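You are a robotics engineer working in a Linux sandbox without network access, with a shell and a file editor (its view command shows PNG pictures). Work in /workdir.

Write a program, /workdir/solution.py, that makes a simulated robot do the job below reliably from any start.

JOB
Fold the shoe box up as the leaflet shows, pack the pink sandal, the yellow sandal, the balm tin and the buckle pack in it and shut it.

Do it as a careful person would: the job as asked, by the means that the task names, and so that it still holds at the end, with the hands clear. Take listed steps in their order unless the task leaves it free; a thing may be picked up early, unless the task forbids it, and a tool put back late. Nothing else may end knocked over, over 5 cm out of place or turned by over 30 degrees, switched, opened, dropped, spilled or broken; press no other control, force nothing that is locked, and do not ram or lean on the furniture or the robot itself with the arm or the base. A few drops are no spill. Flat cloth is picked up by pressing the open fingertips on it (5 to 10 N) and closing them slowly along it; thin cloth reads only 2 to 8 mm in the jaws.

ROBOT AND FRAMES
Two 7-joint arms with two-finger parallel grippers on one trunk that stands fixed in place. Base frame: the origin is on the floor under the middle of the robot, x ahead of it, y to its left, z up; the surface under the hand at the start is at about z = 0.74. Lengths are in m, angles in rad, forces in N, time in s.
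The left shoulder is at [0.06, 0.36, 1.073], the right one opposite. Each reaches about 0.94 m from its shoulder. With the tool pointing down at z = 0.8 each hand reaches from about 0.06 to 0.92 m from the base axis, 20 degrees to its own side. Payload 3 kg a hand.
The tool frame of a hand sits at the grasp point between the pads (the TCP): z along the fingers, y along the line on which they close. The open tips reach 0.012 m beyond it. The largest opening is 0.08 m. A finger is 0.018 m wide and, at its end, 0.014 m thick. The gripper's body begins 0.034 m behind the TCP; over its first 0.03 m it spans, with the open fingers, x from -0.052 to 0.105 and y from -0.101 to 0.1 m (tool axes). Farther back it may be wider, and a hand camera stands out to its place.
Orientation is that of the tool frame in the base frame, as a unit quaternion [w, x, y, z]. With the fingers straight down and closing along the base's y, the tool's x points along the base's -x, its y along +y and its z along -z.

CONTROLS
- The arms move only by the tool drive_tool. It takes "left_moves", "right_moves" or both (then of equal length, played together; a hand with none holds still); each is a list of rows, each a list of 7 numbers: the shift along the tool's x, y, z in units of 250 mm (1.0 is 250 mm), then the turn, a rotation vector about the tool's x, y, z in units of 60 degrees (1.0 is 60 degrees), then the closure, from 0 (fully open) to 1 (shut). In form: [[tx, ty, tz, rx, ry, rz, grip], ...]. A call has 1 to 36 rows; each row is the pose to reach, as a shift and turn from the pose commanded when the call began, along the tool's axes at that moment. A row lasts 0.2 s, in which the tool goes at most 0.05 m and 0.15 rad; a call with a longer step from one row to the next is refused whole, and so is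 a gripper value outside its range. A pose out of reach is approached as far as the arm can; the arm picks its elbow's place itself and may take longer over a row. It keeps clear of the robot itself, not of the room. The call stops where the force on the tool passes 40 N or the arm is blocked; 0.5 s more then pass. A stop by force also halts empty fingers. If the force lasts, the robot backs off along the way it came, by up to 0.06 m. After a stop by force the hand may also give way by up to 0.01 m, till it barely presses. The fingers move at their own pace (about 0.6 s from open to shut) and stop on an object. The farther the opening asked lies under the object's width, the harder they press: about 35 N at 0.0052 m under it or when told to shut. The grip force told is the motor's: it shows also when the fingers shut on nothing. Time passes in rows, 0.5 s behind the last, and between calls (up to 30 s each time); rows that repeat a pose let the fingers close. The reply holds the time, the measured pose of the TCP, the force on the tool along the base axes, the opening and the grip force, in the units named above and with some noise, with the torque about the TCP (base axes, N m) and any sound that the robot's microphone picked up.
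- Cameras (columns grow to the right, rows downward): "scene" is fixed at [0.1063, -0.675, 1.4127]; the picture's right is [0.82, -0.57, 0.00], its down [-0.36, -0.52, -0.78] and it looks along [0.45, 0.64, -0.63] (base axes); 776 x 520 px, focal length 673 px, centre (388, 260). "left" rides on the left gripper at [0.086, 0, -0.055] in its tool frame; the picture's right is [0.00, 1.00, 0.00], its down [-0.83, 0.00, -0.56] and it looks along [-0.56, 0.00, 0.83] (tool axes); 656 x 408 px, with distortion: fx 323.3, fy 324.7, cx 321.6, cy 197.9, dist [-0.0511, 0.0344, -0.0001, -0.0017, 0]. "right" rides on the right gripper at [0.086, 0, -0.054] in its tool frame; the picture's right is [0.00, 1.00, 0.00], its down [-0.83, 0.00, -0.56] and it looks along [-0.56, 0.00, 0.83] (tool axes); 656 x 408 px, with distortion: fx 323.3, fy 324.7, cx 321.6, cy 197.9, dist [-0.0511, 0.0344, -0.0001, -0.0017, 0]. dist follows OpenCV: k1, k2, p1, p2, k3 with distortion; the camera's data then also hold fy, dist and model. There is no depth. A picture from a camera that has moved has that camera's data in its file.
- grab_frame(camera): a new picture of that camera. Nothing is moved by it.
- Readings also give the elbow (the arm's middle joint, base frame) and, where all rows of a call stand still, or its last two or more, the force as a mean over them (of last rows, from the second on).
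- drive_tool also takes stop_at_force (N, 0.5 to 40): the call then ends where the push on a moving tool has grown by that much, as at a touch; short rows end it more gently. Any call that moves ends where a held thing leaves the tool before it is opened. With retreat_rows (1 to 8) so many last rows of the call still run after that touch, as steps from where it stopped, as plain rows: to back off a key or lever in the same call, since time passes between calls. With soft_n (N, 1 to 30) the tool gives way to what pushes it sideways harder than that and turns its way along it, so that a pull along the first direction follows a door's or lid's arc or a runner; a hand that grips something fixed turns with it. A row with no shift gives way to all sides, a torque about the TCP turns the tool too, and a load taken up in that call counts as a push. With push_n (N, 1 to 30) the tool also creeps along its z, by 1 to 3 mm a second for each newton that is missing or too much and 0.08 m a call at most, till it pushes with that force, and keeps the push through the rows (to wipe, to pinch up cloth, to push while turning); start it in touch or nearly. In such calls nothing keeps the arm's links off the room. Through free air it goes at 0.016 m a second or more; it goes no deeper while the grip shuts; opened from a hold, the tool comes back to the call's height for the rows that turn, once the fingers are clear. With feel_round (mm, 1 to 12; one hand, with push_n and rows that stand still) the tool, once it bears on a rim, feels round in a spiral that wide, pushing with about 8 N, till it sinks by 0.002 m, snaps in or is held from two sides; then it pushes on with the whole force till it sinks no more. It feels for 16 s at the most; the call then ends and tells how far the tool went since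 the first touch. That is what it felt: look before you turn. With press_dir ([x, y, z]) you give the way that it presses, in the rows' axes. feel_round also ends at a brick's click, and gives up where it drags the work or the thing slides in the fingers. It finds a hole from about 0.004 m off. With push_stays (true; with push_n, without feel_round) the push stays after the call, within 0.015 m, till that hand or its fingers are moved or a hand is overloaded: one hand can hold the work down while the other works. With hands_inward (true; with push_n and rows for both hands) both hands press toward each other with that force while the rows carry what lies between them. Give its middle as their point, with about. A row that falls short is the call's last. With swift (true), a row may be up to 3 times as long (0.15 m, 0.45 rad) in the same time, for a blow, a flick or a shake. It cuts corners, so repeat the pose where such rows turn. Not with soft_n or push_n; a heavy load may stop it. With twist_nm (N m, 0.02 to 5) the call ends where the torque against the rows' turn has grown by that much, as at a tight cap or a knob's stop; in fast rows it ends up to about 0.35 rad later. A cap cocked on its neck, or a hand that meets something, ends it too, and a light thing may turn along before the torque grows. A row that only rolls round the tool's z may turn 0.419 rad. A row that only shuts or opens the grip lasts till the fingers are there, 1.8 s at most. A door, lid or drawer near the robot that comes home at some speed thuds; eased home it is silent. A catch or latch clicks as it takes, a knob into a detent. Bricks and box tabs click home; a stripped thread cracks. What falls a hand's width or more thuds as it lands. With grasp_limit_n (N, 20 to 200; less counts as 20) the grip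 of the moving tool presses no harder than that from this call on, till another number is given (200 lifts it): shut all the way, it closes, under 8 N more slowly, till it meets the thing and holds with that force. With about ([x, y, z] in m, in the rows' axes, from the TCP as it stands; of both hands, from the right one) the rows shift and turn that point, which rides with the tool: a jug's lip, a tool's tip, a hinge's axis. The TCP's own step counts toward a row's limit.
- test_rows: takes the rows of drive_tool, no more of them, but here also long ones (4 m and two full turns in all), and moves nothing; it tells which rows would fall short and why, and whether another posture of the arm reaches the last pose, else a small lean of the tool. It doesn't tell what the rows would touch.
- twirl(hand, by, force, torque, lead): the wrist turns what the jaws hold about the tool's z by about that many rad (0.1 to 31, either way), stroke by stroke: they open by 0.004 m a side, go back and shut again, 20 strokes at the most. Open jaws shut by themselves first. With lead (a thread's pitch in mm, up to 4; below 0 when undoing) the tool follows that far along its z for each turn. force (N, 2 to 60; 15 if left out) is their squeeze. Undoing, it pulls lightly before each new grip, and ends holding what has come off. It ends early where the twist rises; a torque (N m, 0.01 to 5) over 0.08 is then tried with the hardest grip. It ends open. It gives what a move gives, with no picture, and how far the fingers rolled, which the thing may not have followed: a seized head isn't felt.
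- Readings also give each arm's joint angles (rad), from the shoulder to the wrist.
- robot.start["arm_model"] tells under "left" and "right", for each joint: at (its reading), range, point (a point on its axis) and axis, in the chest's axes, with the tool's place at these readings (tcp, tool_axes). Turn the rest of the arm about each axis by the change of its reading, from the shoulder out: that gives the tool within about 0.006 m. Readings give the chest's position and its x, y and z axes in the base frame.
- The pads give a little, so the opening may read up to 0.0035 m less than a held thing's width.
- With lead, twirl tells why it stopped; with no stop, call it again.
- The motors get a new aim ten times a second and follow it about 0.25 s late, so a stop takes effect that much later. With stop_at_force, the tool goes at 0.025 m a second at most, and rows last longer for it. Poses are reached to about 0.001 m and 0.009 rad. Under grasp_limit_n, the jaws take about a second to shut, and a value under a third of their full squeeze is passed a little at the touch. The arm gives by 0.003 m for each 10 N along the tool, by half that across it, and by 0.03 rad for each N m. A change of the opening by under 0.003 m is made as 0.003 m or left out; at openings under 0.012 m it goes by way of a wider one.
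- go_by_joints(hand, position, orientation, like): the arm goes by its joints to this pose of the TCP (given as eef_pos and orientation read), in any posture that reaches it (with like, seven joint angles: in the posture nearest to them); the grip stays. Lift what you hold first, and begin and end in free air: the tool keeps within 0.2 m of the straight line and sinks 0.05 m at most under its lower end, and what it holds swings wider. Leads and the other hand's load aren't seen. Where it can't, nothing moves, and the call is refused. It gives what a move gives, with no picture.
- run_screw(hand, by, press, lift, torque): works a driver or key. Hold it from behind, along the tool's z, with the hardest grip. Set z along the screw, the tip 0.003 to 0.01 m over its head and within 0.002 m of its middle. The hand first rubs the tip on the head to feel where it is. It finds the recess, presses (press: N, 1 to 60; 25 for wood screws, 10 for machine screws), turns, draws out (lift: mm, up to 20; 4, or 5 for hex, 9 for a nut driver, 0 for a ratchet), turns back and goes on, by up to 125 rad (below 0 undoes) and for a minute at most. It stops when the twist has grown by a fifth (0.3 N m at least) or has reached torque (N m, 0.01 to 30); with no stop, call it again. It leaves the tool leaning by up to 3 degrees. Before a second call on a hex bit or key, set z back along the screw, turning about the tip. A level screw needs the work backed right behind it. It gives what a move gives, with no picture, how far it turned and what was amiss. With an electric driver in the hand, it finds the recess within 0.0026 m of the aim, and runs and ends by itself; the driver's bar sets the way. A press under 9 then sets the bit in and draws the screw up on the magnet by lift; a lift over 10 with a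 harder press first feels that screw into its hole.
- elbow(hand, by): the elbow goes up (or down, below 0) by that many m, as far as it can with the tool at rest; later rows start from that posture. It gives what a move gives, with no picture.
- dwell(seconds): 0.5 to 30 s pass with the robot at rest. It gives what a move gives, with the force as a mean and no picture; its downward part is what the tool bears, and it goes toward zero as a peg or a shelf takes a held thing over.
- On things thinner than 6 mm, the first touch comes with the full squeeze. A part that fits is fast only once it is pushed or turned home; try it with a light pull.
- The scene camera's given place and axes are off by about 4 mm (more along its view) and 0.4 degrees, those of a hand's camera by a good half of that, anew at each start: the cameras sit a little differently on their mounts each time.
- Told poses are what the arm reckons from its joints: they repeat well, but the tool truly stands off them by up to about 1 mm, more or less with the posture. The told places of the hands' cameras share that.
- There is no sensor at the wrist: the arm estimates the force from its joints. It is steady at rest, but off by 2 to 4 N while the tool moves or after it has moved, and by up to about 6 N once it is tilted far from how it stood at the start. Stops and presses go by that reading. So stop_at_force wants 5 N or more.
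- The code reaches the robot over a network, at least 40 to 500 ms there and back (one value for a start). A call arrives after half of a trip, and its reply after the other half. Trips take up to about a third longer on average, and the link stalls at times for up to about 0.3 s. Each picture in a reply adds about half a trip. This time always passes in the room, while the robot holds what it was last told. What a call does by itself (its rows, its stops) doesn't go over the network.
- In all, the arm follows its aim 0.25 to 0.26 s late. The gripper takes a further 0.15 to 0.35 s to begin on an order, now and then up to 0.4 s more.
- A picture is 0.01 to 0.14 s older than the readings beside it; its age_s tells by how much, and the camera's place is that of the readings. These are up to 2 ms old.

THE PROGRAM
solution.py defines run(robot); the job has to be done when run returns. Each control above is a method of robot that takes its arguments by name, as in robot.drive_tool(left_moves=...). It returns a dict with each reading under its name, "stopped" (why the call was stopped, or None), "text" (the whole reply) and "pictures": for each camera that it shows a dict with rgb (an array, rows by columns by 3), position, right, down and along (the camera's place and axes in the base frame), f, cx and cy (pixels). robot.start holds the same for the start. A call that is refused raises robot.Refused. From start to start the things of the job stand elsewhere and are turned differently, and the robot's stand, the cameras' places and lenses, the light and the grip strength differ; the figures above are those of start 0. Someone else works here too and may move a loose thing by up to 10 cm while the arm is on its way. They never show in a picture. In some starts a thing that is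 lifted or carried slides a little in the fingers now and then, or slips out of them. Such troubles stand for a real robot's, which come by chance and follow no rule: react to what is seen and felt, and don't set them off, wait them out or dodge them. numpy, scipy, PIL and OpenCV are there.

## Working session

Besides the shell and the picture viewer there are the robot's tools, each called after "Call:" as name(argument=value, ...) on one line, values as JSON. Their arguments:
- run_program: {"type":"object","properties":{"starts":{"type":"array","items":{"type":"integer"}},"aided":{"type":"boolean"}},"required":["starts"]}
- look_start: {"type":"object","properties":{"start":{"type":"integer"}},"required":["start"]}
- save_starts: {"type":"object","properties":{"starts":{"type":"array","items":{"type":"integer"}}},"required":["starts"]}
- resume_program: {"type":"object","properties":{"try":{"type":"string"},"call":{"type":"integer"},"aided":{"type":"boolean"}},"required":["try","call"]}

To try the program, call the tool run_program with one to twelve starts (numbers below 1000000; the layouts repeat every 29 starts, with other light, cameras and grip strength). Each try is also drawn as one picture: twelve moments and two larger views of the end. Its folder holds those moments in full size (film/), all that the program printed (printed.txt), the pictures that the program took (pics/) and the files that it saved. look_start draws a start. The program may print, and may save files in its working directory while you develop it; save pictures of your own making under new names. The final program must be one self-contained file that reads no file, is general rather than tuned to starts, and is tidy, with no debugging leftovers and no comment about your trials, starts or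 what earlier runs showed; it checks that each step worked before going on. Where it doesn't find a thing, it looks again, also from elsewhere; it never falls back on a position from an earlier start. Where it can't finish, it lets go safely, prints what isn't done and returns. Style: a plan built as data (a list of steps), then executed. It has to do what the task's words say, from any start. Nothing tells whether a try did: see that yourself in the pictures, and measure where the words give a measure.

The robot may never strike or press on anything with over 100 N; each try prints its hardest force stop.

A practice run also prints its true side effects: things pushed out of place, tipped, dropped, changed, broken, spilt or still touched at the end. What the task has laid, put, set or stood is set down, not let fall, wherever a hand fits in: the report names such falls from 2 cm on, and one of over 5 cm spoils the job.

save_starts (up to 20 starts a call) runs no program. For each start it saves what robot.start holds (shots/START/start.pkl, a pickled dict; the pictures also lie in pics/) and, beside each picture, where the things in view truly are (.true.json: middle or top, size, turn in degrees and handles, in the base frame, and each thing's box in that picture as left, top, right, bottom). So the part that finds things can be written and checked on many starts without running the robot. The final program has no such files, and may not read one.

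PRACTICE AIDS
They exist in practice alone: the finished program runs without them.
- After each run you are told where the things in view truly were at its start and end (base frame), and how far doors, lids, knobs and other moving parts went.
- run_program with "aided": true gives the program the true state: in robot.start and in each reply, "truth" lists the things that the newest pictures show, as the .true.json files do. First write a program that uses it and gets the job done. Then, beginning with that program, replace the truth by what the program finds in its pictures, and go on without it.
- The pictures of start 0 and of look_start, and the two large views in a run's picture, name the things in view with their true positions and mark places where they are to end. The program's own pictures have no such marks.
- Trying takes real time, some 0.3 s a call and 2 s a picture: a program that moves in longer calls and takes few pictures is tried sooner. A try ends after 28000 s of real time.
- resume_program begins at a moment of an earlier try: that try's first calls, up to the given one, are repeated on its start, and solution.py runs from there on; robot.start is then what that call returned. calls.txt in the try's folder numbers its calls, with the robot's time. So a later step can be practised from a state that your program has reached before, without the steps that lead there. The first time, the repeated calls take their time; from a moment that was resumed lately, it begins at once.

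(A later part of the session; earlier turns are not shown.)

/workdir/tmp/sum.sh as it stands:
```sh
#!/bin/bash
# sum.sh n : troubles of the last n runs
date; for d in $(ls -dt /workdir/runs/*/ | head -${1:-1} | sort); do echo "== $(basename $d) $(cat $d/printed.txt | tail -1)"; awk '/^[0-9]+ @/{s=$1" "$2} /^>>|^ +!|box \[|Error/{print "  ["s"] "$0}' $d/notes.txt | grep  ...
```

Call:
run_program(starts=[0,5,15,21,13,22,24,26,12,3], aided=true)

```text
start 0: the program ran to its end; ended at 1161 s after 582 calls; force stops 1, the hardest at 40 N; side effects: none; picture: runs/083_start0/film.png
truly, at the start (base frame, m): shoe box middle [0.447, 0.064, 0.741], turned 169.0 degrees; pink sandal middle [0.397, 0.386, 0.76], turned -42.0 degrees; shoe box inside top [0.446, 0.062, 0.743], turned 169.0 degrees; yellow sandal middle [0.722, -0.261, 0.76], turned -149.0 degrees; balm tin middle [0.563, 0.371, 0.75], turned 171.0 degrees; buckle pack middle [0.401, -0.319, 0.751], turned -111.0 degrees; shoe box left lid wing middle [0.523, -0.166, 0.741], turned to 0.0 degrees (shut 90.0, open 0.0); shoe box left back ear middle [0.554, -0.065, 0.741], turned to 0.0 degrees (shut 90.0, open 0.0); box leaflet middle [0.723, 0.062, 0.873], turned -89.0 degrees; shoe box inner wall middle [0.479, 0.222, 0.741], turned to -0.0 degrees (shut 90.0, open 0.0); shoe box wall top middle [0.473, 0.196, 0.741], turned to -0.0 degrees (shut 90.0, open 0.0); shoe box front wall middle [0.468, 0.168, 0.741], turned to -0.0 degrees (shut 90.0, open 0.0); shoe box left side middle [0.575, 0.038, 0.741], turned to 0.0 degrees (shut 90.0, open 0.0); shoe box left front ear middle [0.596, 0.143, 0.741], turned to -0.0 degrees (shut 90.0, open 0.0); shoe box right front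 ear middle [0.34, 0.196, 0.741], turned to -0.0 degrees (shut 90.0, open 0.0); shoe box lid middle [0.406, -0.139, 0.741], turned to 0.0 degrees (shut 90.0, open 0.0)
truly, at the end (base frame, m): shoe box wall top middle [0.411, 0.161, 0.791], turned to 81.7 degrees (shut 90.0, open 0.0); shoe box front wall middle [0.41, 0.164, 0.766], turned to 89.5 degrees (shut 90.0, open 0.0); shoe box inner wall middle [0.411, 0.157, 0.767], turned to 97.3 degrees (shut 90.0, open 0.0); shoe box lid flap middle [0.411, 0.152, 0.766], turned to 85.8 degrees (shut 90.0, open 0.0); shoe box lid middle [0.415, 0.075, 0.788], turned to 93.9 degrees (shut 90.0, open 0.0); shoe box left lid wing middle [0.514, 0.083, 0.77], turned to 98.9 degrees (shut 90.0, open 0.0); shoe box right lid wing middle [0.316, 0.073, 0.77], turned to 99.0 degrees (shut 90.0, open 0.0); shoe box left side middle [0.521, 0.088, 0.766], turned to 91.5 degrees (shut 90.0, open 0.0); shoe box right side middle [0.309, 0.077, 0.766], turned to 91.5 degrees (shut 90.0, open 0.0); shoe box back wall middle [0.419, 0.0, 0.766], turned to 87.6 degrees (shut 90.0, open 0.0); guide pin middle [0.527, -0.515, 0.782], turned -90.0 degrees; box leaflet middle [0.723, 0.062, 0.873], turned -89.0 degrees; guide pin middle [0.567, -0.515, 0.782], turned -90.0 degrees
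truly, parts that move: shoe box left lid wing turns from 90 (shut) to 0 (open) degrees: 0 at the start, 0 to 166.4 on the way, 98.9 at the end; shoe box left back ear turns from 90 (shut) to 0 (open) degrees: 0 at the start, -60.5 to 151.4 on the way, 89.5 at the end; shoe box inner wall turns from 90 (shut) to 0 (open) degrees: -0 at the start, -0 to 108.8 on the way, 97.3 at the end; shoe box wall top turns from 90 (shut) to 0 (open) degrees: -0 at the start, -0 to 97.1 on the way, 81.7 at the end; shoe box front wall turns from 90 (shut) to 0 (open) degrees: -0 at the start, -0.6 to 90.5 on the way, 89.5 at the end; shoe box left side turns from 90 (shut) to 0 (open) degrees: 0 at the start, 0 to 156.9 on the way, 91.5 at the end; shoe box left front ear turns from 90 (shut) to 0 (open) degrees: -0 at the start, -60.1 to 140.3 on the way, 89.6 at the end; shoe box right front ear turns from 90 (shut) to 0 (open) degrees: -0 at the start, -69.4 to 138.9 on the way, 89.6 at the end
END in step 26, 4 troubles, 1348s real

start 5: the program ran to its end; ended at 1234 s after 607 calls; force stops 1, the hardest at 40 N; side effects: none; picture: runs/083_start5/film.png
truly, at the start (base frame, m): shoe box middle [0.437, 0.092, 0.741], turned 151.0 degrees; pink sandal middle [0.351, 0.378, 0.76], turned 91.0 degrees; shoe box inside top [0.436, 0.09, 0.743], turned 151.0 degrees; yellow sandal middle [0.302, -0.383, 0.76], turned 53.0 degrees; balm tin middle [0.429, 0.372, 0.75], turned 76.0 degrees; buckle pack middle [0.476, -0.248, 0.751], turned -82.0 degrees; box leaflet middle [0.771, -0.071, 0.873], turned -98.0 degrees; shoe box left back ear middle [0.501, -0.064, 0.741], turned to 0.0 degrees (shut 90.0, open 0.0); shoe box inner wall middle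 [0.514, 0.234, 0.741], turned to -0.0 degrees (shut 90.0, open 0.0); shoe box left lid wing middle [0.442, -0.151, 0.741], turned to 0.0 degrees (shut 90.0, open 0.0); shoe box wall top middle [0.501, 0.21, 0.741], turned to -0.0 degrees (shut 90.0, open 0.0); shoe box left side middle [0.552, 0.029, 0.741], turned to 0.0 degrees (shut 90.0, open 0.0); shoe box front wall middle [0.488, 0.185, 0.741], turned to -0.0 degrees (shut 90.0, open 0.0); shoe box left front ear middle [0.603, 0.123, 0.741], turned to -0.0 degrees (shut 90.0, open 0.0); shoe box right front ear middle [0.373, 0.249, 0.741], turned to -0.0 degrees (shut 90.0, open 0.0); shoe box back wall middle [0.386, -0.001, 0.741], turned to -0.0 degrees (shut 90.0, open 0.0)
truly, at the end (base frame, m): shoe box middle [0.474, 0.082, 0.741], turned 175.0 degrees; pink sandal middle [0.54, 0.071, 0.763], turned 82.0 degrees; shoe box inside top [0.473, 0.08, 0.743], turned 175.0 degrees; yellow sandal middle [0.405, 0.079, 0.763], turned 87.0 degrees; balm tin middle [0.468, 0.046, 0.753], turned 11.0 degrees; buckle pack middle [0.473, 0.106, 0.754], turned -96.0 degrees; shoe box lid flap middle [0.464, -0.02, 0.943], turned to 58.7 degrees (shut 90.0, open 0.0); shoe box lid middle [0.462, -0.034, 0.856], turned to 38.1 degrees (shut 90.0, open 0.0); shoe box right lid wing middle [0.365, -0.006, 0.859], turned to 98.7 degrees (shut 90.0, open 0.0); shoe box left lid wing middle [0.563, -0.025, 0.859], turned to 99.0 degrees (shut 90.0, open 0.0); shoe box wall top middle [0.481, 0.16, 0.791], turned to 80.0 degrees (shut 90.0, open 0.0); shoe box back wall middle [0.464, -0.016, 0.76], turned to 49.8 degrees (shut 90.0, open 0.0); shoe box front wall middle [0.481, 0.163, 0.766], turned to 89.5 degrees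 (shut 90.0, open 0.0); shoe box inner wall middle [0.481, 0.156, 0.768], turned to 99.0 degrees (shut 90.0, open 0.0); shoe box right back ear middle [0.388, 0.011, 0.765], turned to 90.1 degrees (shut 90.0, open 0.0); shoe box left back ear middle [0.544, -0.005, 0.765], turned to 88.2 degrees (shut 90.0, open 0.0)
truly, parts that move: shoe box left back ear turns from 90 (shut) to 0 (open) degrees: 0 at the start, -53.4 to 149.3 on the way, 88.2 at the end; shoe box inner wall turns from 90 (shut) to 0 (open) degrees: -0 at the start, -0 to 111.3 on the way, 99 at the end; shoe box left lid wing turns from 90 (shut) to 0 (open) degrees: 0 at the start, 0 to 165.8 on the way, 99 at the end; shoe box wall top turns from 90 (shut) to 0 (open) degrees: -0 at the start, -0.1 to 97.9 on the way, 80 at the end; shoe box left side turns from 90 (shut) to 0 (open) degrees: 0 at the start, 0 to 154.9 on the way, 91.4 at the end; shoe box front wall turns from 90 (shut) to 0 (open) degrees: -0 at the start, -0 to 90.5 on the way, 89.5 at the end; shoe box left front ear turns from 90 (shut) to 0 (open) degrees: -0 at the start, -53 to 142 on the way, 89.6 at the end; shoe box right front ear turns from 90 (shut) to 0 (open) degrees: -0 at the start, -68.2 to 142 on the way, 89.6 at the end
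FAILED in step 26, 15 troubles, 1508s real

start 15: the program ran to its end; ended at 1314 s after 743 calls; force stops 3, the hardest at 40 N; side effects: none; picture: runs/083_start15/film.png
truly, at the start (base frame, m): shoe box middle [0.431, 0.125, 0.741], turned -149.0 degrees; pink sandal middle [0.334, 0.388, 0.76], turned 12.0 degrees; shoe box inside top [0.432, 0.124, 0.743], turned -149.0 degrees; yellow sandal middle [0.358, -0.315, 0.76], turned -106.0 degrees; balm tin middle [0.576, 0.348, 0.75], turned 38.0 degrees; buckle pack middle [0.565, -0.357, 0.751], turned -54.0 degrees; shoe box left front ear middle [0.488, 0.285, 0.741], turned to -0.0 degrees (shut 90.0, open 0.0); shoe box left side middle [0.543, 0.193, 0.741], turned to 0.0 degrees (shut 90.0, open 0.0); shoe box lid flap middle [0.589, -0.135, 0.741], turned to 0.0 degrees (shut 90.0, open 0.0); box leaflet middle [0.79, 0.112, 0.873], turned -84.0 degrees; shoe box left back ear middle [0.598, 0.103, 0.741], turned to 0.0 degrees (shut 90.0, open 0.0); shoe box lid middle [0.539, -0.052, 0.741], turned to 0.0 degrees (shut 90.0, open 0.0); shoe box front wall middle [0.376, 0.216, 0.741], turned to -0.0 degrees (shut 90.0, open 0.0); shoe box wall top middle [0.362, 0.24, 0.741], turned to -0.0 degrees (shut 90.0, open 0.0); shoe box inner wall middle [0.347, 0.263, 0.741], turned to -0.0 degrees (shut 90.0, open 0.0); shoe box right lid wing middle [0.437, -0.118, 0.741], turned to 0.0 degrees (shut 90.0, open 0.0)
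truly, at the end (base frame, m): shoe box middle [0.483, 0.079, 0.741], turned 177.0 degrees; shoe box inside top [0.483, 0.077, 0.743], turned 177.0 degrees; shoe box wall top middle [0.487, 0.157, 0.791], turned to 80.4 degrees (shut 90.0, open 0.0); shoe box front wall middle [0.487, 0.161, 0.766], turned to 89.5 degrees (shut 90.0, open 0.0); shoe box inner wall middle [0.487, 0.154, 0.768], turned to 98.7 degrees (shut 90.0, open 0.0); shoe box lid middle [0.483, 0.072, 0.787], turned to 94.8 degrees (shut 90.0, open 0.0); shoe box left lid wing middle [0.582, 0.069, 0.768], turned to 97.7 degrees (shut 90.0, open 0.0); shoe box right lid wing middle [0.383, 0.079, 0.768], turned to 96.6 degrees (shut 90.0, open 0.0); shoe box left side middle [0.589, 0.074, 0.766], turned to 91.4 degrees (shut 90.0, open 0.0); shoe box right side middle [0.377, 0.084, 0.766], turned to 91.5 degrees (shut 90.0, open 0.0); shoe box back wall middle [0.479, -0.003, 0.766], turned to 87.6 degrees (shut 90.0, open 0.0); box leaflet middle [0.79, 0.112, 0.873], turned -84.0 degrees; lock pin middle [0.485, -0.565, 0.774], turned -90.0 degrees; guide pin middle [0.527, -0.565, 0.782], turned -90.0 degrees; guide pin middle [0.567, -0.565, 0.782], turned -90.0 degrees; air vent middle [0.353, -0.565, 0.776], turned -90.0 degrees
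truly, parts that move: shoe box left front ear turns from 90 (shut) to 0 (open) degrees: -0 at the start, -55.4 to 139.5 on the way, 89.6 at the end; shoe box left side turns from 90 (shut) to 0 (open) degrees: 0 at the start, 0 to 155.6 on the way, 91.4 at the end; shoe box lid flap turns from 90 (shut) to 0 (open) degrees: 0 at the start, 0 to 106.1 on the way, 84.8 at the end; shoe box left back ear turns from 90 (shut) to 0 (open) degrees: 0 at the start, -55.7 to 149.4 on the way, 89.5 at the end; shoe box lid turns from 90 (shut) to 0 (open) degrees: 0 at the start, -0.3 to 94.8 on the way, 94.8 at the end; shoe box front wall turns from 90 (shut) to 0 (open) degrees: -0 at the start, -0.7 to 90.5 on the way, 89.5 at the end; shoe box wall top turns from 90 (shut) to 0 (open) degrees: -0 at the start, -0 to 97.3 on the way, 80.4 at the end; shoe box inner wall turns from 90 (shut) to 0 (open) degrees: -0 at the start, -0 to 109.4 on the way, 98.7 at the end
END in step 26, 7 troubles, 1642s real

start 21: the program ran to its end; ended at 1165 s after 624 calls; force stops 2, the hardest at 40 N; side effects: none; picture: runs/083_start21/film.png
truly, at the start (base frame, m): shoe box middle [0.343, 0.026, 0.741], turned -176.0 degrees; pink sandal middle [0.406, 0.333, 0.76], turned 70.0 degrees; shoe box inside top [0.343, 0.024, 0.743], turned -176.0 degrees; yellow sandal middle [0.489, -0.4, 0.76], turned 79.0 degrees; balm tin middle [0.612, 0.285, 0.75], turned -44.0 degrees; buckle pack middle [0.389, -0.369, 0.751], turned 1.0 degrees; shoe box left lid wing middle [0.478, -0.176, 0.741], turned to 0.0 degrees (shut 90.0, open 0.0); shoe box left back ear middle [0.481, -0.07, 0.741], turned to 0.0 degrees (shut 90.0, open 0.0); box leaflet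 middle [0.683, -0.011, 0.873], turned -101.0 degrees; shoe box lid flap middle [0.364, -0.277, 0.741], turned to 0.0 degrees (shut 90.0, open 0.0); shoe box lid middle [0.357, -0.181, 0.741], turned to 0.0 degrees (shut 90.0, open 0.0); shoe box left front ear middle [0.467, 0.142, 0.741], turned to -0.0 degrees (shut 90.0, open 0.0); shoe box back wall middle [0.351, -0.08, 0.741], turned to -0.0 degrees (shut 90.0, open 0.0); shoe box left side middle [0.474, 0.035, 0.741], turned to 0.0 degrees (shut 90.0, open 0.0); shoe box right lid wing middle [0.237, -0.192, 0.741], turned to 0.0 degrees (shut 90.0, open 0.0); guide pin middle [0.517, -0.565, 0.782], turned -90.0 degrees
truly, at the end (base frame, m): shoe box wall top middle [0.397, 0.18, 0.791], turned to 80.9 degrees (shut 90.0, open 0.0); shoe box front wall middle [0.397, 0.183, 0.766], turned to 89.5 degrees (shut 90.0, open 0.0); shoe box inner wall middle [0.397, 0.176, 0.768], turned to 98.2 degrees (shut 90.0, open 0.0); shoe box lid flap middle [0.396, 0.171, 0.764], turned to 84.9 degrees (shut 90.0, open 0.0); shoe box lid middle [0.388, 0.094, 0.787], turned to 94.8 degrees (shut 90.0, open 0.0); shoe box left lid wing middle [0.487, 0.087, 0.768], turned to 99.1 degrees (shut 90.0, open 0.0); shoe box right lid wing middle [0.29, 0.107, 0.768], turned to 99.5 degrees (shut 90.0, open 0.0); shoe box left side middle [0.495, 0.091, 0.766], turned to 91.3 degrees (shut 90.0, open 0.0); shoe box right side middle [0.284, 0.112, 0.766], turned to 91.5 degrees (shut 90.0, open 0.0); shoe box back wall middle [0.381, 0.019, 0.766], turned to 87.6 degrees (shut 90.0, open 0.0); box leaflet middle [0.683, -0.011, 0.873], turned -101.0 degrees; lock pin middle [0.389, -0.565, 0.774], turned -90.0 degrees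; lock pin middle [0.435, -0.565, 0.774], turned -90.0 degrees
truly, parts that move: shoe box left lid wing turns from 90 (shut) to 0 (open) degrees: 0 at the start, 0 to 166.1 on the way, 99.1 at the end; shoe box left back ear turns from 90 (shut) to 0 (open) degrees: 0 at the start, -51.7 to 151 on the way, 89.5 at the end; shoe box lid flap turns from 90 (shut) to 0 (open) degrees: 0 at the start, 0 to 108.1 on the way, 84.9 at the end; shoe box lid turns from 90 (shut) to 0 (open) degrees: 0 at the start, -0.5 to 94.8 on the way, 94.8 at the end; shoe box left front ear turns from 90 (shut) to 0 (open) degrees: -0 at the start, -51.4 to 141 on the way, 89.6 at the end; shoe box back wall turns from 90 (shut) to 0 (open) degrees: -0 at the start, -7.1 to 90.6 on the way, 87.6 at the end; shoe box left side turns from 90 (shut) to 0 (open) degrees: 0 at the start, 0 to 154.4 on the way, 91.3 at the end; shoe box right lid wing turns from 90 (shut) to 0 (open) degrees: 0 at the start, 0 to 166.8 on the way, 99.5 at the end
END in step 26, 1 troubles, 1355s real

start 13: the program ran to its end; ended at 1045 s after 562 calls; force stops 0; side effects: none; picture: runs/083_start13/film.png
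truly, at the start (base frame, m): shoe box middle [0.667, 0.134, 0.741], turned 167.0 degrees; pink sandal middle [0.505, 0.386, 0.76], turned -158.0 degrees; shoe box inside top [0.666, 0.132, 0.743], turned 167.0 degrees; yellow sandal middle [0.644, -0.375, 0.76], turned -31.0 degrees; balm tin middle [0.67, 0.388, 0.75], turned 43.0 degrees; buckle pack middle [0.773, -0.283, 0.751], turned 179.0 degrees; shoe box right front ear middle [0.563, 0.267, 0.741], turned to -0.0 degrees (shut 90.0, open 0.0); shoe box right side middle [0.539, 0.163, 0.741], turned to 0.0 degrees (shut 90.0, open 0.0); shoe box lid flap middle [0.6, -0.163, 0.741], turned to 0.0 degrees (shut 90.0, open 0.0); shoe box right lid wing middle [0.502, -0.045, 0.741], turned to 0.0 degrees (shut 90.0, open 0.0); shoe box right back ear middle [0.516, 0.06, 0.741], turned to 0.0 degrees (shut 90.0, open 0.0); shoe box front wall middle [0.69, 0.237, 0.741], turned to -0.0 degrees (shut 90.0, open 0.0); shoe box wall top middle [0.696, 0.265, 0.741], turned to -0.0 degrees (shut 90.0, open 0.0); shoe box lid middle [0.621, -0.068, 0.741], turned to 0.0 degrees (shut 90.0, open 0.0); shoe box inner wall middle [0.702, 0.291, 0.741], turned to -0.0 degrees (shut 90.0, open 0.0); shoe box back wall middle [0.643, 0.03, 0.741], turned to -0.0 degrees (shut 90.0, open 0.0)
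truly, at the end (base frame, m): shoe box middle [0.649, 0.082, 0.741], turned -176.0 degrees; shoe box wall top middle [0.643, 0.16, 0.791], turned to 81.0 degrees (shut 90.0, open 0.0); shoe box front wall middle [0.642, 0.163, 0.766], turned to 89.5 degrees (shut 90.0, open 0.0); shoe box inner wall middle [0.643, 0.156, 0.768], turned to 98.0 degrees (shut 90.0, open 0.0); shoe box lid flap middle [0.643, 0.152, 0.766], turned to 85.8 degrees (shut 90.0, open 0.0); shoe box lid middle [0.649, 0.075, 0.789], turned to 93.9 degrees (shut 90.0, open 0.0); shoe box left lid wing middle [0.748, 0.085, 0.77], turned to 99.1 degrees (shut 90.0, open 0.0); shoe box right lid wing middle [0.549, 0.07, 0.77], turned to 96.5 degrees (shut 90.0, open 0.0); shoe box left side middle [0.755, 0.09, 0.766], turned to 89.7 degrees (shut 90.0, open 0.0); shoe box right side middle [0.543, 0.074, 0.766], turned to 91.4 degrees (shut 90.0, open 0.0); shoe box back wall middle [0.655, -0.001, 0.766], turned to 87.5 degrees (shut 90.0, open 0.0); box leaflet middle [0.98, -0.059, 0.873], turned -87.0 degrees
truly, parts that move: shoe box right front ear turns from 90 (shut) to 0 (open) degrees: -0 at the start, -57.7 to 142.7 on the way, 89.6 at the end; shoe box right side turns from 90 (shut) to 0 (open) degrees: 0 at the start, 0 to 156 on the way, 91.4 at the end; shoe box lid flap turns from 90 (shut) to 0 (open) degrees: 0 at the start, 0 to 109 on the way, 85.8 at the end; shoe box right lid wing turns from 90 (shut) to 0 (open) degrees: 0 at the start, 0 to 161.9 on the way, 96.5 at the end; shoe box right back ear turns from 90 (shut) to 0 (open) degrees: 0 at the start, -58 to 152.5 on the way, 89.7 at the end; shoe box front wall turns from 90 (shut) to 0 (open) degrees: -0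 at the start, -0 to 90.5 on the way, 89.5 at the end; shoe box wall top turns from 90 (shut) to 0 (open) degrees: -0 at the start, -0.1 to 97 on the way, 81 at the end; shoe box lid turns from 90 (shut) to 0 (open) degrees: 0 at the start, -0.5 to 93.9 on the way, 93.9 at the end
END in step 26, 2 troubles, 1274s real

start 22: the program ran to its end; ended at 959 s after 530 calls; force stops 0; side effects: none; picture: runs/083_start22/film.png
truly, at the start (base frame, m): shoe box middle [0.608, 0.069, 0.741], turned -154.0 degrees; pink sandal middle [0.626, 0.397, 0.76], turned -164.0 degrees; shoe box inside top [0.608, 0.068, 0.743], turned -154.0 degrees; yellow sandal middle [0.517, -0.359, 0.76], turned -37.0 degrees; balm tin middle [0.799, 0.295, 0.75], turned -2.0 degrees; buckle pack middle [0.766, -0.342, 0.751], turned -41.0 degrees; shoe box right lid wing middle [0.591, -0.173, 0.741], turned to 0.0 degrees (shut 90.0, open 0.0); shoe box inner wall middle [0.537, 0.214, 0.741], turned to -0.0 degrees (shut 90.0, open 0.0); shoe box wall top middle [0.549, 0.19, 0.741], turned to -0.0 degrees (shut 90.0, open 0.0); shoe box right back ear middle [0.536, -0.083, 0.741], turned to 0.0 degrees (shut 90.0, open 0.0); shoe box front wall middle [0.561, 0.165, 0.741], turned to -0.0 degrees (shut 90.0, open 0.0); shoe box lid middle [0.698, -0.117, 0.741], turned to 0.0 degrees (shut 90.0, open 0.0); shoe box left front ear middle [0.679, 0.223, 0.741], turned to -0.0 degrees (shut 90.0, open 0.0); shoe box lid flap middle [0.74, -0.204, 0.741], turned to 0.0 degrees (shut 90.0, open 0.0); shoe box back wall middle [0.654, -0.026, 0.741], turned to -0.0 degrees (shut 90.0, open 0.0); shoe box right front ear middle [0.443, 0.109, 0.741], turned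 to -0.0 degrees (shut 90.0, open 0.0)
truly, at the end (base frame, m): shoe box middle [0.645, 0.06, 0.741], turned -178.0 degrees; shoe box wall top middle [0.642, 0.138, 0.791], turned to 79.2 degrees (shut 90.0, open 0.0); shoe box front wall middle [0.642, 0.141, 0.766], turned to 89.5 degrees (shut 90.0, open 0.0); shoe box inner wall middle [0.642, 0.134, 0.768], turned to 99.8 degrees (shut 90.0, open 0.0); shoe box lid flap middle [0.642, 0.13, 0.765], turned to 85.5 degrees (shut 90.0, open 0.0); shoe box lid middle [0.645, 0.053, 0.788], turned to 94.2 degrees (shut 90.0, open 0.0); shoe box left lid wing middle [0.745, 0.059, 0.769], turned to 96.7 degrees (shut 90.0, open 0.0); shoe box right lid wing middle [0.545, 0.051, 0.769], turned to 96.8 degrees (shut 90.0, open 0.0); shoe box left side middle [0.751, 0.064, 0.766], turned to 89.8 degrees (shut 90.0, open 0.0); shoe box right side middle [0.539, 0.056, 0.766], turned to 91.4 degrees (shut 90.0, open 0.0); shoe box back wall middle [0.648, -0.023, 0.766], turned to 87.6 degrees (shut 90.0, open 0.0); box leaflet middle [0.989, -0.026, 0.873], turned -86.0 degrees; lock pin middle [0.639, -0.615, 0.774], turned -90.0 degrees; lock pin middle [0.685, -0.615, 0.774], turned -90.0 degrees; pouring bush middle [0.593, -0.615, 0.779], turned -90.0 degrees
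truly, parts that move: shoe box right lid wing turns from 90 (shut) to 0 (open) degrees: 0 at the start, 0 to 162.8 on the way, 96.8 at the end; shoe box inner wall turns from 90 (shut) to 0 (open) degrees: -0 at the start, -0 to 112.6 on the way, 99.8 at the end; shoe box wall top turns from 90 (shut) to 0 (open) degrees: -0 at the start, -0.1 to 97.9 on the way, 79.2 at the end; shoe box right back ear turns from 90 (shut) to 0 (open) degrees: 0 at the start, -53.3 to 151.8 on the way, 89.5 at the end; shoe box front wall turns from 90 (shut) to 0 (open) degrees: -0 at the start, -0 to 90.5 on the way, 89.5 at the end; shoe box lid turns from 90 (shut) to 0 (open) degrees: 0 at the start, -0.3 to 94.2 on the way, 94.2 at the end; shoe box left front ear turns from 90 (shut) to 0 (open) degrees: -0 at the start, -32.3 to 142.1 on the way, 89.6 at the end; shoe box lid flap turns from 90 (shut) to 0 (open) degrees: 0 at the start, 0 to 107.9 on the way, 85.5 at the end
END in step 26, 1 troubles, 1183s real

start 24: the program ran to its end; ended at 932 s after 515 calls; force stops 0; side effects: none; picture: runs/083_start24/film.png
truly, at the start (base frame, m): shoe box middle [0.469, 0.176, 0.741], turned 175.0 degrees; pink sandal middle [0.39, 0.435, 0.76], turned 29.0 degrees; shoe box inside top [0.469, 0.174, 0.743], turned 175.0 degrees; yellow sandal middle [0.378, -0.353, 0.76], turned -130.0 degrees; balm tin middle [0.712, 0.419, 0.75], turned 132.0 degrees; buckle pack middle [0.533, -0.259, 0.751], turned -9.0 degrees; shoe box inner wall middle [0.483, 0.337, 0.741], turned to -0.0 degrees (shut 90.0, open 0.0); shoe box wall top middle [0.481, 0.31, 0.741], turned to -0.0 degrees (shut 90.0, open 0.0); shoe box front wall middle [0.478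, 0.282, 0.741], turned to -0.0 degrees (shut 90.0, open 0.0); shoe box right front ear middle [0.348, 0.295, 0.741], turned to -0.0 degrees (shut 90.0, open 0.0); shoe box lid middle [0.451, -0.03, 0.741], turned to 0.0 degrees (shut 90.0, open 0.0); shoe box left front ear middle [0.609, 0.272, 0.741], turned to -0.0 degrees (shut 90.0, open 0.0); shoe box lid flap middle [0.443, -0.127, 0.741], turned to 0.0 degrees (shut 90.0, open 0.0); shoe box right lid wing middle [0.33, -0.023, 0.741], turned to 0.0 degrees (shut 90.0, open 0.0); shoe box back wall middle [0.46, 0.07, 0.741], turned to -0.0 degrees (shut 90.0, open 0.0); shoe box right side middle [0.338, 0.188, 0.741], turned to 0.0 degrees (shut 90.0, open 0.0)
truly, at the end (base frame, m): shoe box middle [0.451, 0.079, 0.741], turned -175.0 degrees; shoe box wall top middle [0.444, 0.157, 0.791], turned to 81.2 degrees (shut 90.0, open 0.0); shoe box front wall middle [0.443, 0.16, 0.766], turned to 89.5 degrees (shut 90.0, open 0.0); shoe box inner wall middle [0.444, 0.153, 0.767], turned to 97.9 degrees (shut 90.0, open 0.0); shoe box lid flap middle [0.444, 0.149, 0.764], turned to 84.9 degrees (shut 90.0, open 0.0); shoe box lid middle [0.452, 0.072, 0.787], turned to 94.9 degrees (shut 90.0, open 0.0); shoe box right lid wing middle [0.353, 0.065, 0.768], turned to 98.0 degrees (shut 90.0, open 0.0); shoe box left lid wing middle [0.551, 0.084, 0.768], turned to 97.5 degrees (shut 90.0, open 0.0); shoe box right side middle [0.346, 0.069, 0.766], turned to 91.5 degrees (shut 90.0, open 0.0); shoe box left side middle [0.556, 0.089, 0.766], turned to 91.4 degrees (shut 90.0, open 0.0); shoe box back wall middle [0.459, -0.003, 0.766], turned to 87.6 degrees (shut 90.0, open 0.0); box leaflet middle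 [0.758, -0.015, 0.873], turned -87.0 degrees; guide pin middle [0.527, -0.515, 0.782], turned -90.0 degrees; guide pin middle [0.567, -0.515, 0.782], turned -90.0 degrees
truly, parts that move: shoe box inner wall turns from 90 (shut) to 0 (open) degrees: -0 at the start, -0 to 110 on the way, 97.9 at the end; shoe box wall top turns from 90 (shut) to 0 (open) degrees: -0 at the start, -0.1 to 98.3 on the way, 81.2 at the end; shoe box front wall turns from 90 (shut) to 0 (open) degrees: -0 at the start, -0 to 90.5 on the way, 89.5 at the end; shoe box right front ear turns from 90 (shut) to 0 (open) degrees: -0 at the start, -71 to 140.2 on the way, 89.6 at the end; shoe box lid turns from 90 (shut) to 0 (open) degrees: 0 at the start, -0.5 to 94.9 on the way, 94.9 at the end; shoe box left front ear turns from 90 (shut) to 0 (open) degrees: -0 at the start, -52.3 to 143.8 on the way, 89.6 at the end; shoe box lid flap turns from 90 (shut) to 0 (open) degrees: 0 at the start, 0 to 104.6 on the way, 84.9 at the end; shoe box right lid wing turns from 90 (shut) to 0 (open) degrees: 0 at the start, 0 to 166.1 on the way, 98 at the end
END in step 26, 0 troubles, 1122s real

start 26: the program ran to its end; ended at 1240 s after 672 calls; force stops 3, the hardest at 40 N; side effects: none; picture: runs/083_start26/film.png
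truly, at the start (base frame, m): shoe box middle [0.516, -0.081, 0.741], turned 153.0 degrees; pink sandal middle [0.754, 0.349, 0.76], turned -157.0 degrees; shoe box inside top [0.516, -0.082, 0.743], turned 153.0 degrees; yellow sandal middle [0.561, -0.476, 0.76], turned -147.0 degrees; balm tin middle [0.721, 0.181, 0.75], turned -39.0 degrees; buckle pack middle [0.648, -0.329, 0.751], turned -112.0 degrees; shoe box inner wall middle [0.589, 0.064, 0.741], turned to -0.0 degrees (shut 90.0, open 0.0); shoe box wall top middle [0.577, 0.039, 0.741], turned to -0.0 degrees (shut 90.0, open 0.0); shoe box front wall middle [0.564, 0.014, 0.741], turned to -0.0 degrees (shut 90.0, open 0.0); shoe box right front ear middle [0.448, 0.074, 0.741], turned to -0.0 degrees (shut 90.0, open 0.0); shoe box lid middle [0.423, -0.266, 0.741], turned to -0.0 degrees (shut 90.0, open 0.0); shoe box back wall middle [0.469, -0.176, 0.741], turned to -0.0 degrees (shut 90.0, open 0.0); shoe box left lid wing middle [0.53, -0.323, 0.741], turned to 0.0 degrees (shut 90.0, open 0.0); shoe box lid flap middle [0.38, -0.352, 0.741], turned to 0.0 degrees (shut 90.0, open 0.0); shoe box left back ear middle [0.586, -0.234, 0.741], turned to 0.0 degrees (shut 90.0, open 0.0); shoe box right lid wing middle [0.314, -0.214, 0.741], turned to 0.0 degrees (shut 90.0, open 0.0)
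truly, at the end (base frame, m): shoe box middle [0.566, 0.066, 0.741], turned 179.0 degrees; shoe box wall top middle [0.568, 0.145, 0.791], turned to 80.5 degrees (shut 90.0, open 0.0); shoe box lid flap middle [0.567, 0.136, 0.784], turned to 90.3 degrees (shut 90.0, open 0.0); shoe box front wall middle [0.568, 0.148, 0.766], turned to 89.5 degrees (shut 90.0, open 0.0); shoe box inner wall middle [0.567, 0.141, 0.768], turned to 98.5 degrees (shut 90.0, open 0.0); shoe box lid middle [0.566, 0.059, 0.797], turned to 87.9 degrees (shut 90.0, open 0.0); shoe box right lid wing middle [0.466, 0.066, 0.779], turned to 97.4 degrees (shut 90.0, open 0.0); shoe box left lid wing middle [0.665, 0.061, 0.779], turned to 98.3 degrees (shut 90.0, open 0.0); shoe box right side middle [0.46, 0.069, 0.766], turned to 91.5 degrees (shut 90.0, open 0.0); shoe box left side middle [0.672, 0.064, 0.766], turned to 90.3 degrees (shut 90.0, open 0.0); shoe box back wall middle [0.564, -0.017, 0.766], turned to 87.0 degrees (shut 90.0, open 0.0); box leaflet middle [0.888, -0.018, 0.873], turned -94.0 degrees
truly, parts that move: shoe box inner wall turns from 90 (shut) to 0 (open) degrees: -0 at the start, -0 to 109.7 on the way, 98.5 at the end; shoe box wall top turns from 90 (shut) to 0 (open) degrees: -0 at the start, -0.1 to 97.7 on the way, 80.5 at the end; shoe box front wall turns from 90 (shut) to 0 (open) degrees: -0 at the start, -0 to 90.5 on the way, 89.5 at the end; shoe box right front ear turns from 90 (shut) to 0 (open) degrees: -0 at the start, -69.3 to 141.4 on the way, 89.6 at the end; shoe box lid turns from 90 (shut) to 0 (open) degrees: -0 at the start, -0.6 to 87.9 on the way, 87.9 at the end; shoe box back wall turns from 90 (shut) to 0 (open) degrees: -0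 at the start, -10.3 to 90.5 on the way, 87 at the end; shoe box left lid wing turns from 90 (shut) to 0 (open) degrees: 0 at the start, 0 to 165.1 on the way, 98.3 at the end; shoe box lid flap turns from 90 (shut) to 0 (open) degrees: 0 at the start, 0 to 118.8 on the way, 90.3 at the end
END in step 26, 5 troubles, 1591s real

start 12: the program ran to its end; ended at 1003 s after 540 calls; force stops 2, the hardest at 40 N; side effects: none; picture: runs/083_start12/film.png
truly, at the start (base frame, m): shoe box middle [0.494, 0.05, 0.741], turned 174.0 degrees; pink sandal middle [0.487, 0.39, 0.76], turned -45.0 degrees; shoe box inside top [0.494, 0.048, 0.743], turned 174.0 degrees; yellow sandal middle [0.35, -0.331, 0.76], turned -2.0 degrees; balm tin middle [0.364, 0.364, 0.75], turned -43.0 degrees; buckle pack middle [0.523, -0.348, 0.751], turned 74.0 degrees; shoe box inner wall middle [0.512, 0.21, 0.741], turned to -0.0 degrees (shut 90.0, open 0.0); shoe box left lid wing middle [0.591, -0.173, 0.741], turned to 0.0 degrees (shut 90.0, open 0.0); shoe box wall top middle [0.509, 0.183, 0.741], turned to -0.0 degrees (shut 90.0, open 0.0); shoe box lid flap middle [0.46, -0.252, 0.741], turned to 0.0 degrees (shut 90.0, open 0.0); shoe box front wall middle [0.506, 0.155, 0.741], turned to -0.0 degrees (shut 90.0, open 0.0); shoe box lid middle [0.471, -0.156, 0.741], turned to 0.0 degrees (shut 90.0, open 0.0); shoe box right front ear middle [0.376, 0.171, 0.741], turned to -0.0 degrees (shut 90.0, open 0.0); shoe box left back ear middle [0.612, -0.07, 0.741], turned to 0.0 degrees (shut 90.0, open 0.0); shoe box left front ear middle [0.636, 0.142, 0.741], turned to -0.0 degrees (shut 90.0, open 0.0); shoe box back wall middle [0.482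, -0.056, 0.741], turned to -0.0 degrees (shut 90.0, open 0.0)
truly, at the end (base frame, m): shoe box middle [0.46, 0.078, 0.741], turned -177.0 degrees; shoe box wall top middle [0.457, 0.157, 0.791], turned to 82.6 degrees (shut 90.0, open 0.0); shoe box front wall middle [0.457, 0.16, 0.766], turned to 89.5 degrees (shut 90.0, open 0.0); shoe box inner wall middle [0.457, 0.153, 0.767], turned to 96.5 degrees (shut 90.0, open 0.0); shoe box lid middle [0.461, 0.071, 0.788], turned to 94.1 degrees (shut 90.0, open 0.0); shoe box left lid wing middle [0.56, 0.078, 0.769], turned to 97.0 degrees (shut 90.0, open 0.0); shoe box right lid wing middle [0.36, 0.069, 0.769], turned to 95.1 degrees (shut 90.0, open 0.0); shoe box left side middle [0.566, 0.083, 0.766], turned to 91.4 degrees (shut 90.0, open 0.0); shoe box right side middle [0.354, 0.073, 0.766], turned to 91.5 degrees (shut 90.0, open 0.0); shoe box back wall middle [0.464, -0.004, 0.766], turned to 87.6 degrees (shut 90.0, open 0.0); lock pin middle [0.485, -0.515, 0.774], turned -90.0 degrees; lock pin middle [0.439, -0.515, 0.774], turned -90.0 degrees; guide pin middle [0.527, -0.515, 0.782], turned -90.0 degrees; pouring bush middle [0.393, -0.515, 0.779], turned -90.0 degrees; guide pin middle [0.567, -0.515, 0.782], turned -90.0 degrees; air vent middle [0.353, -0.515, 0.776], turned -90.0 degrees
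truly, parts that move: shoe box inner wall turns from 90 (shut) to 0 (open) degrees: -0 at the start, -0 to 109.9 on the way, 96.5 at the end; shoe box left lid wing turns from 90 (shut) to 0 (open) degrees: 0 at the start, 0 to 164.5 on the way, 97 at the end; shoe box wall top turns from 90 (shut) to 0 (open) degrees: -0 at the start, -0.1 to 98.3 on the way, 82.6 at the end; shoe box lid flap turns from 90 (shut) to 0 (open) degrees: 0 at the start, 0 to 113.3 on the way, 85.6 at the end; shoe box front wall turns from 90 (shut) to 0 (open) degrees: -0 at the start, -0 to 90.5 on the way, 89.5 at the end; shoe box lid turns from 90 (shut) to 0 (open) degrees: 0 at the start, -0.5 to 94.1 on the way, 94.1 at the end; shoe box right front ear turns from 90 (shut) to 0 (open) degrees: -0 at the start, -70.7 to 137.5 on the way, 89.6 at the end; shoe box left back ear turns from 90 (shut) to 0 (open) degrees: 0 at the start, -51.7 to 151.4 on the way, 89.5 at the end
END in step 26, 2 troubles, 1193s real

start 3: the program ran to its end; ended at 939 s after 513 calls; force stops 0; side effects: none; picture: runs/083_start3/film.png
truly, at the start (base frame, m): shoe box middle [0.541, 0.088, 0.741], turned -176.0 degrees; pink sandal middle [0.404, 0.426, 0.76], turned -39.0 degrees; shoe box inside top [0.541, 0.086, 0.743], turned -176.0 degrees; yellow sandal middle [0.344, -0.231, 0.76], turned -156.0 degrees; balm tin middle [0.553, 0.425, 0.75], turned -90.0 degrees; buckle pack middle [0.566, -0.348, 0.751], turned 30.0 degrees; shoe box lid flap middle [0.56, -0.216, 0.741], turned to 0.0 degrees (shut 90.0, open 0.0); shoe box lid middle [0.554, -0.119, 0.741], turned to 0.0 degrees (shut 90.0, open 0.0); shoe box left lid wing middle [0.675, -0.115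, 0.741], turned to 0.0 degrees (shut 90.0, open 0.0); shoe box inner wall middle [0.531, 0.249, 0.741], turned to -0.0 degrees (shut 90.0, open 0.0); shoe box wall top middle [0.533, 0.221, 0.741], turned to -0.0 degrees (shut 90.0, open 0.0); shoe box front wall middle [0.534, 0.194, 0.741], turned to -0.0 degrees (shut 90.0, open 0.0); shoe box right lid wing middle [0.434, -0.13, 0.741], turned to 0.0 degrees (shut 90.0, open 0.0); shoe box back wall middle [0.548, -0.019, 0.741], turned to -0.0 degrees (shut 90.0, open 0.0); shoe box left front ear middle [0.665, 0.203, 0.741], turned to -0.0 degrees (shut 90.0, open 0.0); shoe box left back ear middle [0.678, -0.01, 0.741], turned to 0.0 degrees (shut 90.0, open 0.0)
truly, at the end (base frame, m): shoe box inside top [0.506, 0.087, 0.743], turned -179.0 degrees; shoe box wall top middle [0.505, 0.167, 0.791], turned to 83.1 degrees (shut 90.0, open 0.0); shoe box front wall middle [0.505, 0.17, 0.766], turned to 89.5 degrees (shut 90.0, open 0.0); shoe box inner wall middle [0.505, 0.163, 0.767], turned to 96.0 degrees (shut 90.0, open 0.0); shoe box lid middle [0.506, 0.081, 0.788], turned to 94.5 degrees (shut 90.0, open 0.0); shoe box right lid wing middle [0.407, 0.083, 0.769], turned to 98.7 degrees (shut 90.0, open 0.0); shoe box left lid wing middle [0.606, 0.085, 0.769], turned to 96.9 degrees (shut 90.0, open 0.0); shoe box right side middle [0.401, 0.087, 0.766], turned to 91.5 degrees (shut 90.0, open 0.0); shoe box left side middle [0.613, 0.089, 0.766], turned to 89.9 degrees (shut 90.0, open 0.0); shoe box back wall middle [0.507, 0.006, 0.766], turned to 87.6 degrees (shut 90.0, open 0.0); box leaflet middle [0.837, 0.116, 0.873], turned -88.0 degrees; lock pin middle [0.489, -0.565, 0.774], turned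 -90.0 degrees; lock pin middle [0.535, -0.565, 0.774], turned -90.0 degrees; guide pin middle [0.577, -0.565, 0.782], turned -90.0 degrees; pouring bush middle [0.443, -0.565, 0.779], turned -90.0 degrees; guide pin middle [0.617, -0.565, 0.782], turned -90.0 degrees
truly, parts that move: shoe box lid flap turns from 90 (shut) to 0 (open) degrees: 0 at the start, 0 to 107.2 on the way, 85.3 at the end; shoe box lid turns from 90 (shut) to 0 (open) degrees: 0 at the start, -0.3 to 94.5 on the way, 94.5 at the end; shoe box left lid wing turns from 90 (shut) to 0 (open) degrees: 0 at the start, 0 to 163.6 on the way, 96.9 at the end; shoe box inner wall turns from 90 (shut) to 0 (open) degrees: -0 at the start, -0 to 109.4 on the way, 96 at the end; shoe box wall top turns from 90 (shut) to 0 (open) degrees: -0 at the start, -0.1 to 97.5 on the way, 83.1 at the end; shoe box front wall turns from 90 (shut) to 0 (open) degrees: -0 at the start, -0 to 90.5 on the way, 89.5 at the end; shoe box right lid wing turns from 90 (shut) to 0 (open) degrees: 0 at the start, 0 to 166.2 on the way, 98.7 at the end; shoe box back wall turns from 90 (shut) to 0 (open) degrees: -0 at the start, -5.7 to 90.5 on the way, 87.6 at the end
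END in step 26, 0 troubles, 1143s real
```

```bash
cd /workdir; tmp/sum.sh 10 150 18 | grep -v "box \[" | grep -v -E "flap stays flat"
```

```text
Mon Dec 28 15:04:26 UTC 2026
== 083_start0 END in step 26, 4 troubles, 1348s real
  [1 @10]    ! 31 set_down:1505 stopped in row 8 (right hand): the held thing left the tool; the commanded pose is now the measured one
  [1 @10] >> make room for folding: stopped in row 8 (right hand): the held thing left the tool; the commanded pose is now the measured one
  [1 @10] >> make room for folding: a finger has met something beside the buckle pack
  [14 @273] >> prise up the near wing: the near wing stays flat
  [23 @492]    ! 498 part_sandals:1572 stopped in row 13 (left hand): the force on the tool passed its limit at 40 N (the readings are from after the 
  [23 @492] >> make room between the sandals: stopped in row 13 (left hand): the force on the tool passed its limit at 40 N (the readings are from aft
== 083_start12 END in step 26, 2 troubles, 1193s real
  [14 @242]    ! 251 lift_edge:1098 stopped in row 11 (right hand): the force on the tool passed its limit at 40 N (the readings are from after the st
  [14 @242]    ! 253 lift_edge:1098 stopped in row 5 (right hand): the force on the tool passed its limit at 40 N (the readings are from after the sto
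  [22 @417]    ! 427 pick:1492 stopped in row 2 (right hand): the arm was blocked (arm near the robot's body); the commanded pose is now the measured 
  [22 @417] >> pack the yellow sandal: a finger has met something beside the yellow sandal
  [24 @455] >> pack the balm tin: the balm tin is not in the jaws
  [24 @455]    ! 466 withdraw:929 stopped in row 2 (left hand): the arm was blocked (arm near the robot's body); the commanded pose is now the measure
== 083_start13 END in step 26, 2 troubles, 1274s real
  [1 @10] >> make room for folding: the yellow sandal is not in the jaws
  [12 @226]    ! 251 lock_tabs:1251 stopped in row 2 (left hand): the held thing left the tool; the commanded pose is now the measured one
  [12 @226]    ! 252 lock_tabs:1251 stopped in row 2 (left hand): the held thing left the tool; the commanded pose is now the measured one
  [12 @226]    ! 253 lock_tabs:1251 stopped in row 2 (left hand): the held thing left the tool; the commanded pose is now the measured one
== 083_start15 END in step 26, 7 troubles, 1642s real
  [3 @25] >> prise up the near side: the near side stays flat
  [3 @25] >> prise up the near side: the near side stays flat
  [3 @25]    ! 99 set_down:1505 stopped in row 5 (left hand): the held thing left the tool; the commanded pose is now the measured one
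  [3 @25] >> prise up the near side: stopped in row 5 (left hand): the held thing left the tool; the commanded pose is now the measured one
  [3 @25]    ! 146 lift_edge:1104 stopped in row 3 (right hand): the force on the tool passed its limit at 40 N (the readings are from after the stop)
  [3 @25] >> prise up the near side: the near side stays flat
  [3 @25]    ! 188 lift_edge:1104 stopped in row 3 (right hand): the force on the tool passed its limit at 40 N (the readings are from after the stop)
  [3 @25] >> prise up the near side: the near side stays flat
  [3 @25]    ! 223 lift_edge:1098 stopped in row 7 (left hand): the force on the tool passed its limit at 40 N (the readings are from after the stop);
  [12 @380]    ! 408 lock_tabs:1251 stopped in row 2 (left hand): the held thing left the tool; the commanded pose is now the measured one
== 083_start21 END in step 26, 1 troubles, 1355s real
  [3 @50]    ! 61 bear_on_edge:1084 stopped in row 2 (right hand): the force on the tool passed its limit at 40 N (the readings are from after the sto
  [12 @233]    ! 261 lock_tabs:1251 stopped in row 2 (left hand): the held thing left the tool; the commanded pose is now the measured one
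  [12 @233]    ! 262 lock_tabs:1251 stopped in row 3 (left hand): the held thing left the tool; the commanded pose is now the measured one
  [14 @299]    ! 318 lift_edge:1104 right hand out of reach, approached as far as the arm can: row 1 (row 1: joint 3 at its end (1 is at the shoulder)
  [14 @299]    ! 320 lift_edge:1104 right hand out of reach, approached as far as the arm can: row 1 (row 1: joint 3 at its end (1 is at the shoulder)
  [14 @299]    ! 322 lift_edge:1104 right hand out of reach, approached as far as the arm can: row 2 (row 2: joint 3 at its end (1 is at the shoulder)
  [14 @299] >> prise up the near wing: a pose is out of reach
  [24 @548]    ! 561 jaws:717 stopped in row 1 (left hand): the force on the tool passed its limit at 40 N (the readings are from after the stop); the
== 083_start22 END in step 26, 1 troubles, 1183s real
  [12 @192]    ! 218 lock_tabs:1251 stopped in row 2 (left hand): the held thing left the tool; the commanded pose is now the measured one
== 083_start24 END in step 26, 0 troubles, 1122s real
== 083_start26 END in step 26, 5 troubles, 1591s real
  [3 @39]    ! 54 lift_edge:1102 stopped in row 1 (right hand): the force on the tool passed its limit at 40 N (the readings are from after the stop);
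  [3 @39] >> prise up the near side: the near side stays flat
  [3 @39]    ! 88 prise:1129 stopped in row 13 (right hand): the force on the tool passed its limit at 40 N (the readings are from after the stop); th
  [3 @39] >> prise up the near side: the near side stays flat
  [3 @39]    ! 119 lift_edge:1102 stopped in row 1 (right hand): the force on the tool passed its limit at 40 N (the readings are from after the stop)
  [12 @277] >> roll the inner wall in till its tabs click: the tabs have not clicked home
  [12 @277] >> roll the inner wall in till its tabs click: the tabs have not clicked home
  [12 @277]    ! 359 lock_tabs:1251 stopped in row 2 (left hand): the held thing left the tool; the commanded pose is now the measured one
== 083_start3 END in step 26, 0 troubles, 1143s real
  [12 @205]    ! 231 lock_tabs:1251 stopped in row 2 (left hand): the held thing left the tool; the commanded pose is now the measured one
  [12 @205]    ! 232 lock_tabs:1251 stopped in row 2 (left hand): the held thing left the tool; the commanded pose is now the measured one
== 083_start5 FAILED in step 26, 15 troubles, 1508s real
  [3 @37] >> prise up the near side: the near side stays flat
  [3 @37]    ! 74 lift_edge:1102 stopped in row 1 (right hand): the force on the tool passed its limit at 40 N (the readings are from after the stop);
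  [3 @37] >> prise up the near side: the near side stays flat
  [12 @270] >> roll the inner wall in till its tabs click: the tabs have not clicked home
  [26 @571]    ! 592 shut_lid:1413 right hand out of reach, approached as far as the arm can: row 2 (row 2: joint 1, 6 at its end (1 is at the shoulde
  [26 @571] >> shut the lid: a pose is out of reach
  [26 @571]    ! 594 withdraw:929 right hand out of reach, approached as far as the arm can: row 4 (row 4: joint 1, 6 at its end (1 is at the shoulder
  [26 @571]    ! 596 withdraw:931 right hand out of reach, approached as far as the arm can: row 1 (row 1: joint 1, 6 at its end (1 is at the shoulder
  [26 @571] >> taking the hands away: a pose is out of reach
  [26 @571]    ! 597 shut_lid:1391 right hand out of reach, approached as far as the arm can: row 1 (row 1: joint 1, 6 at its end (1 is at the shoulde
```

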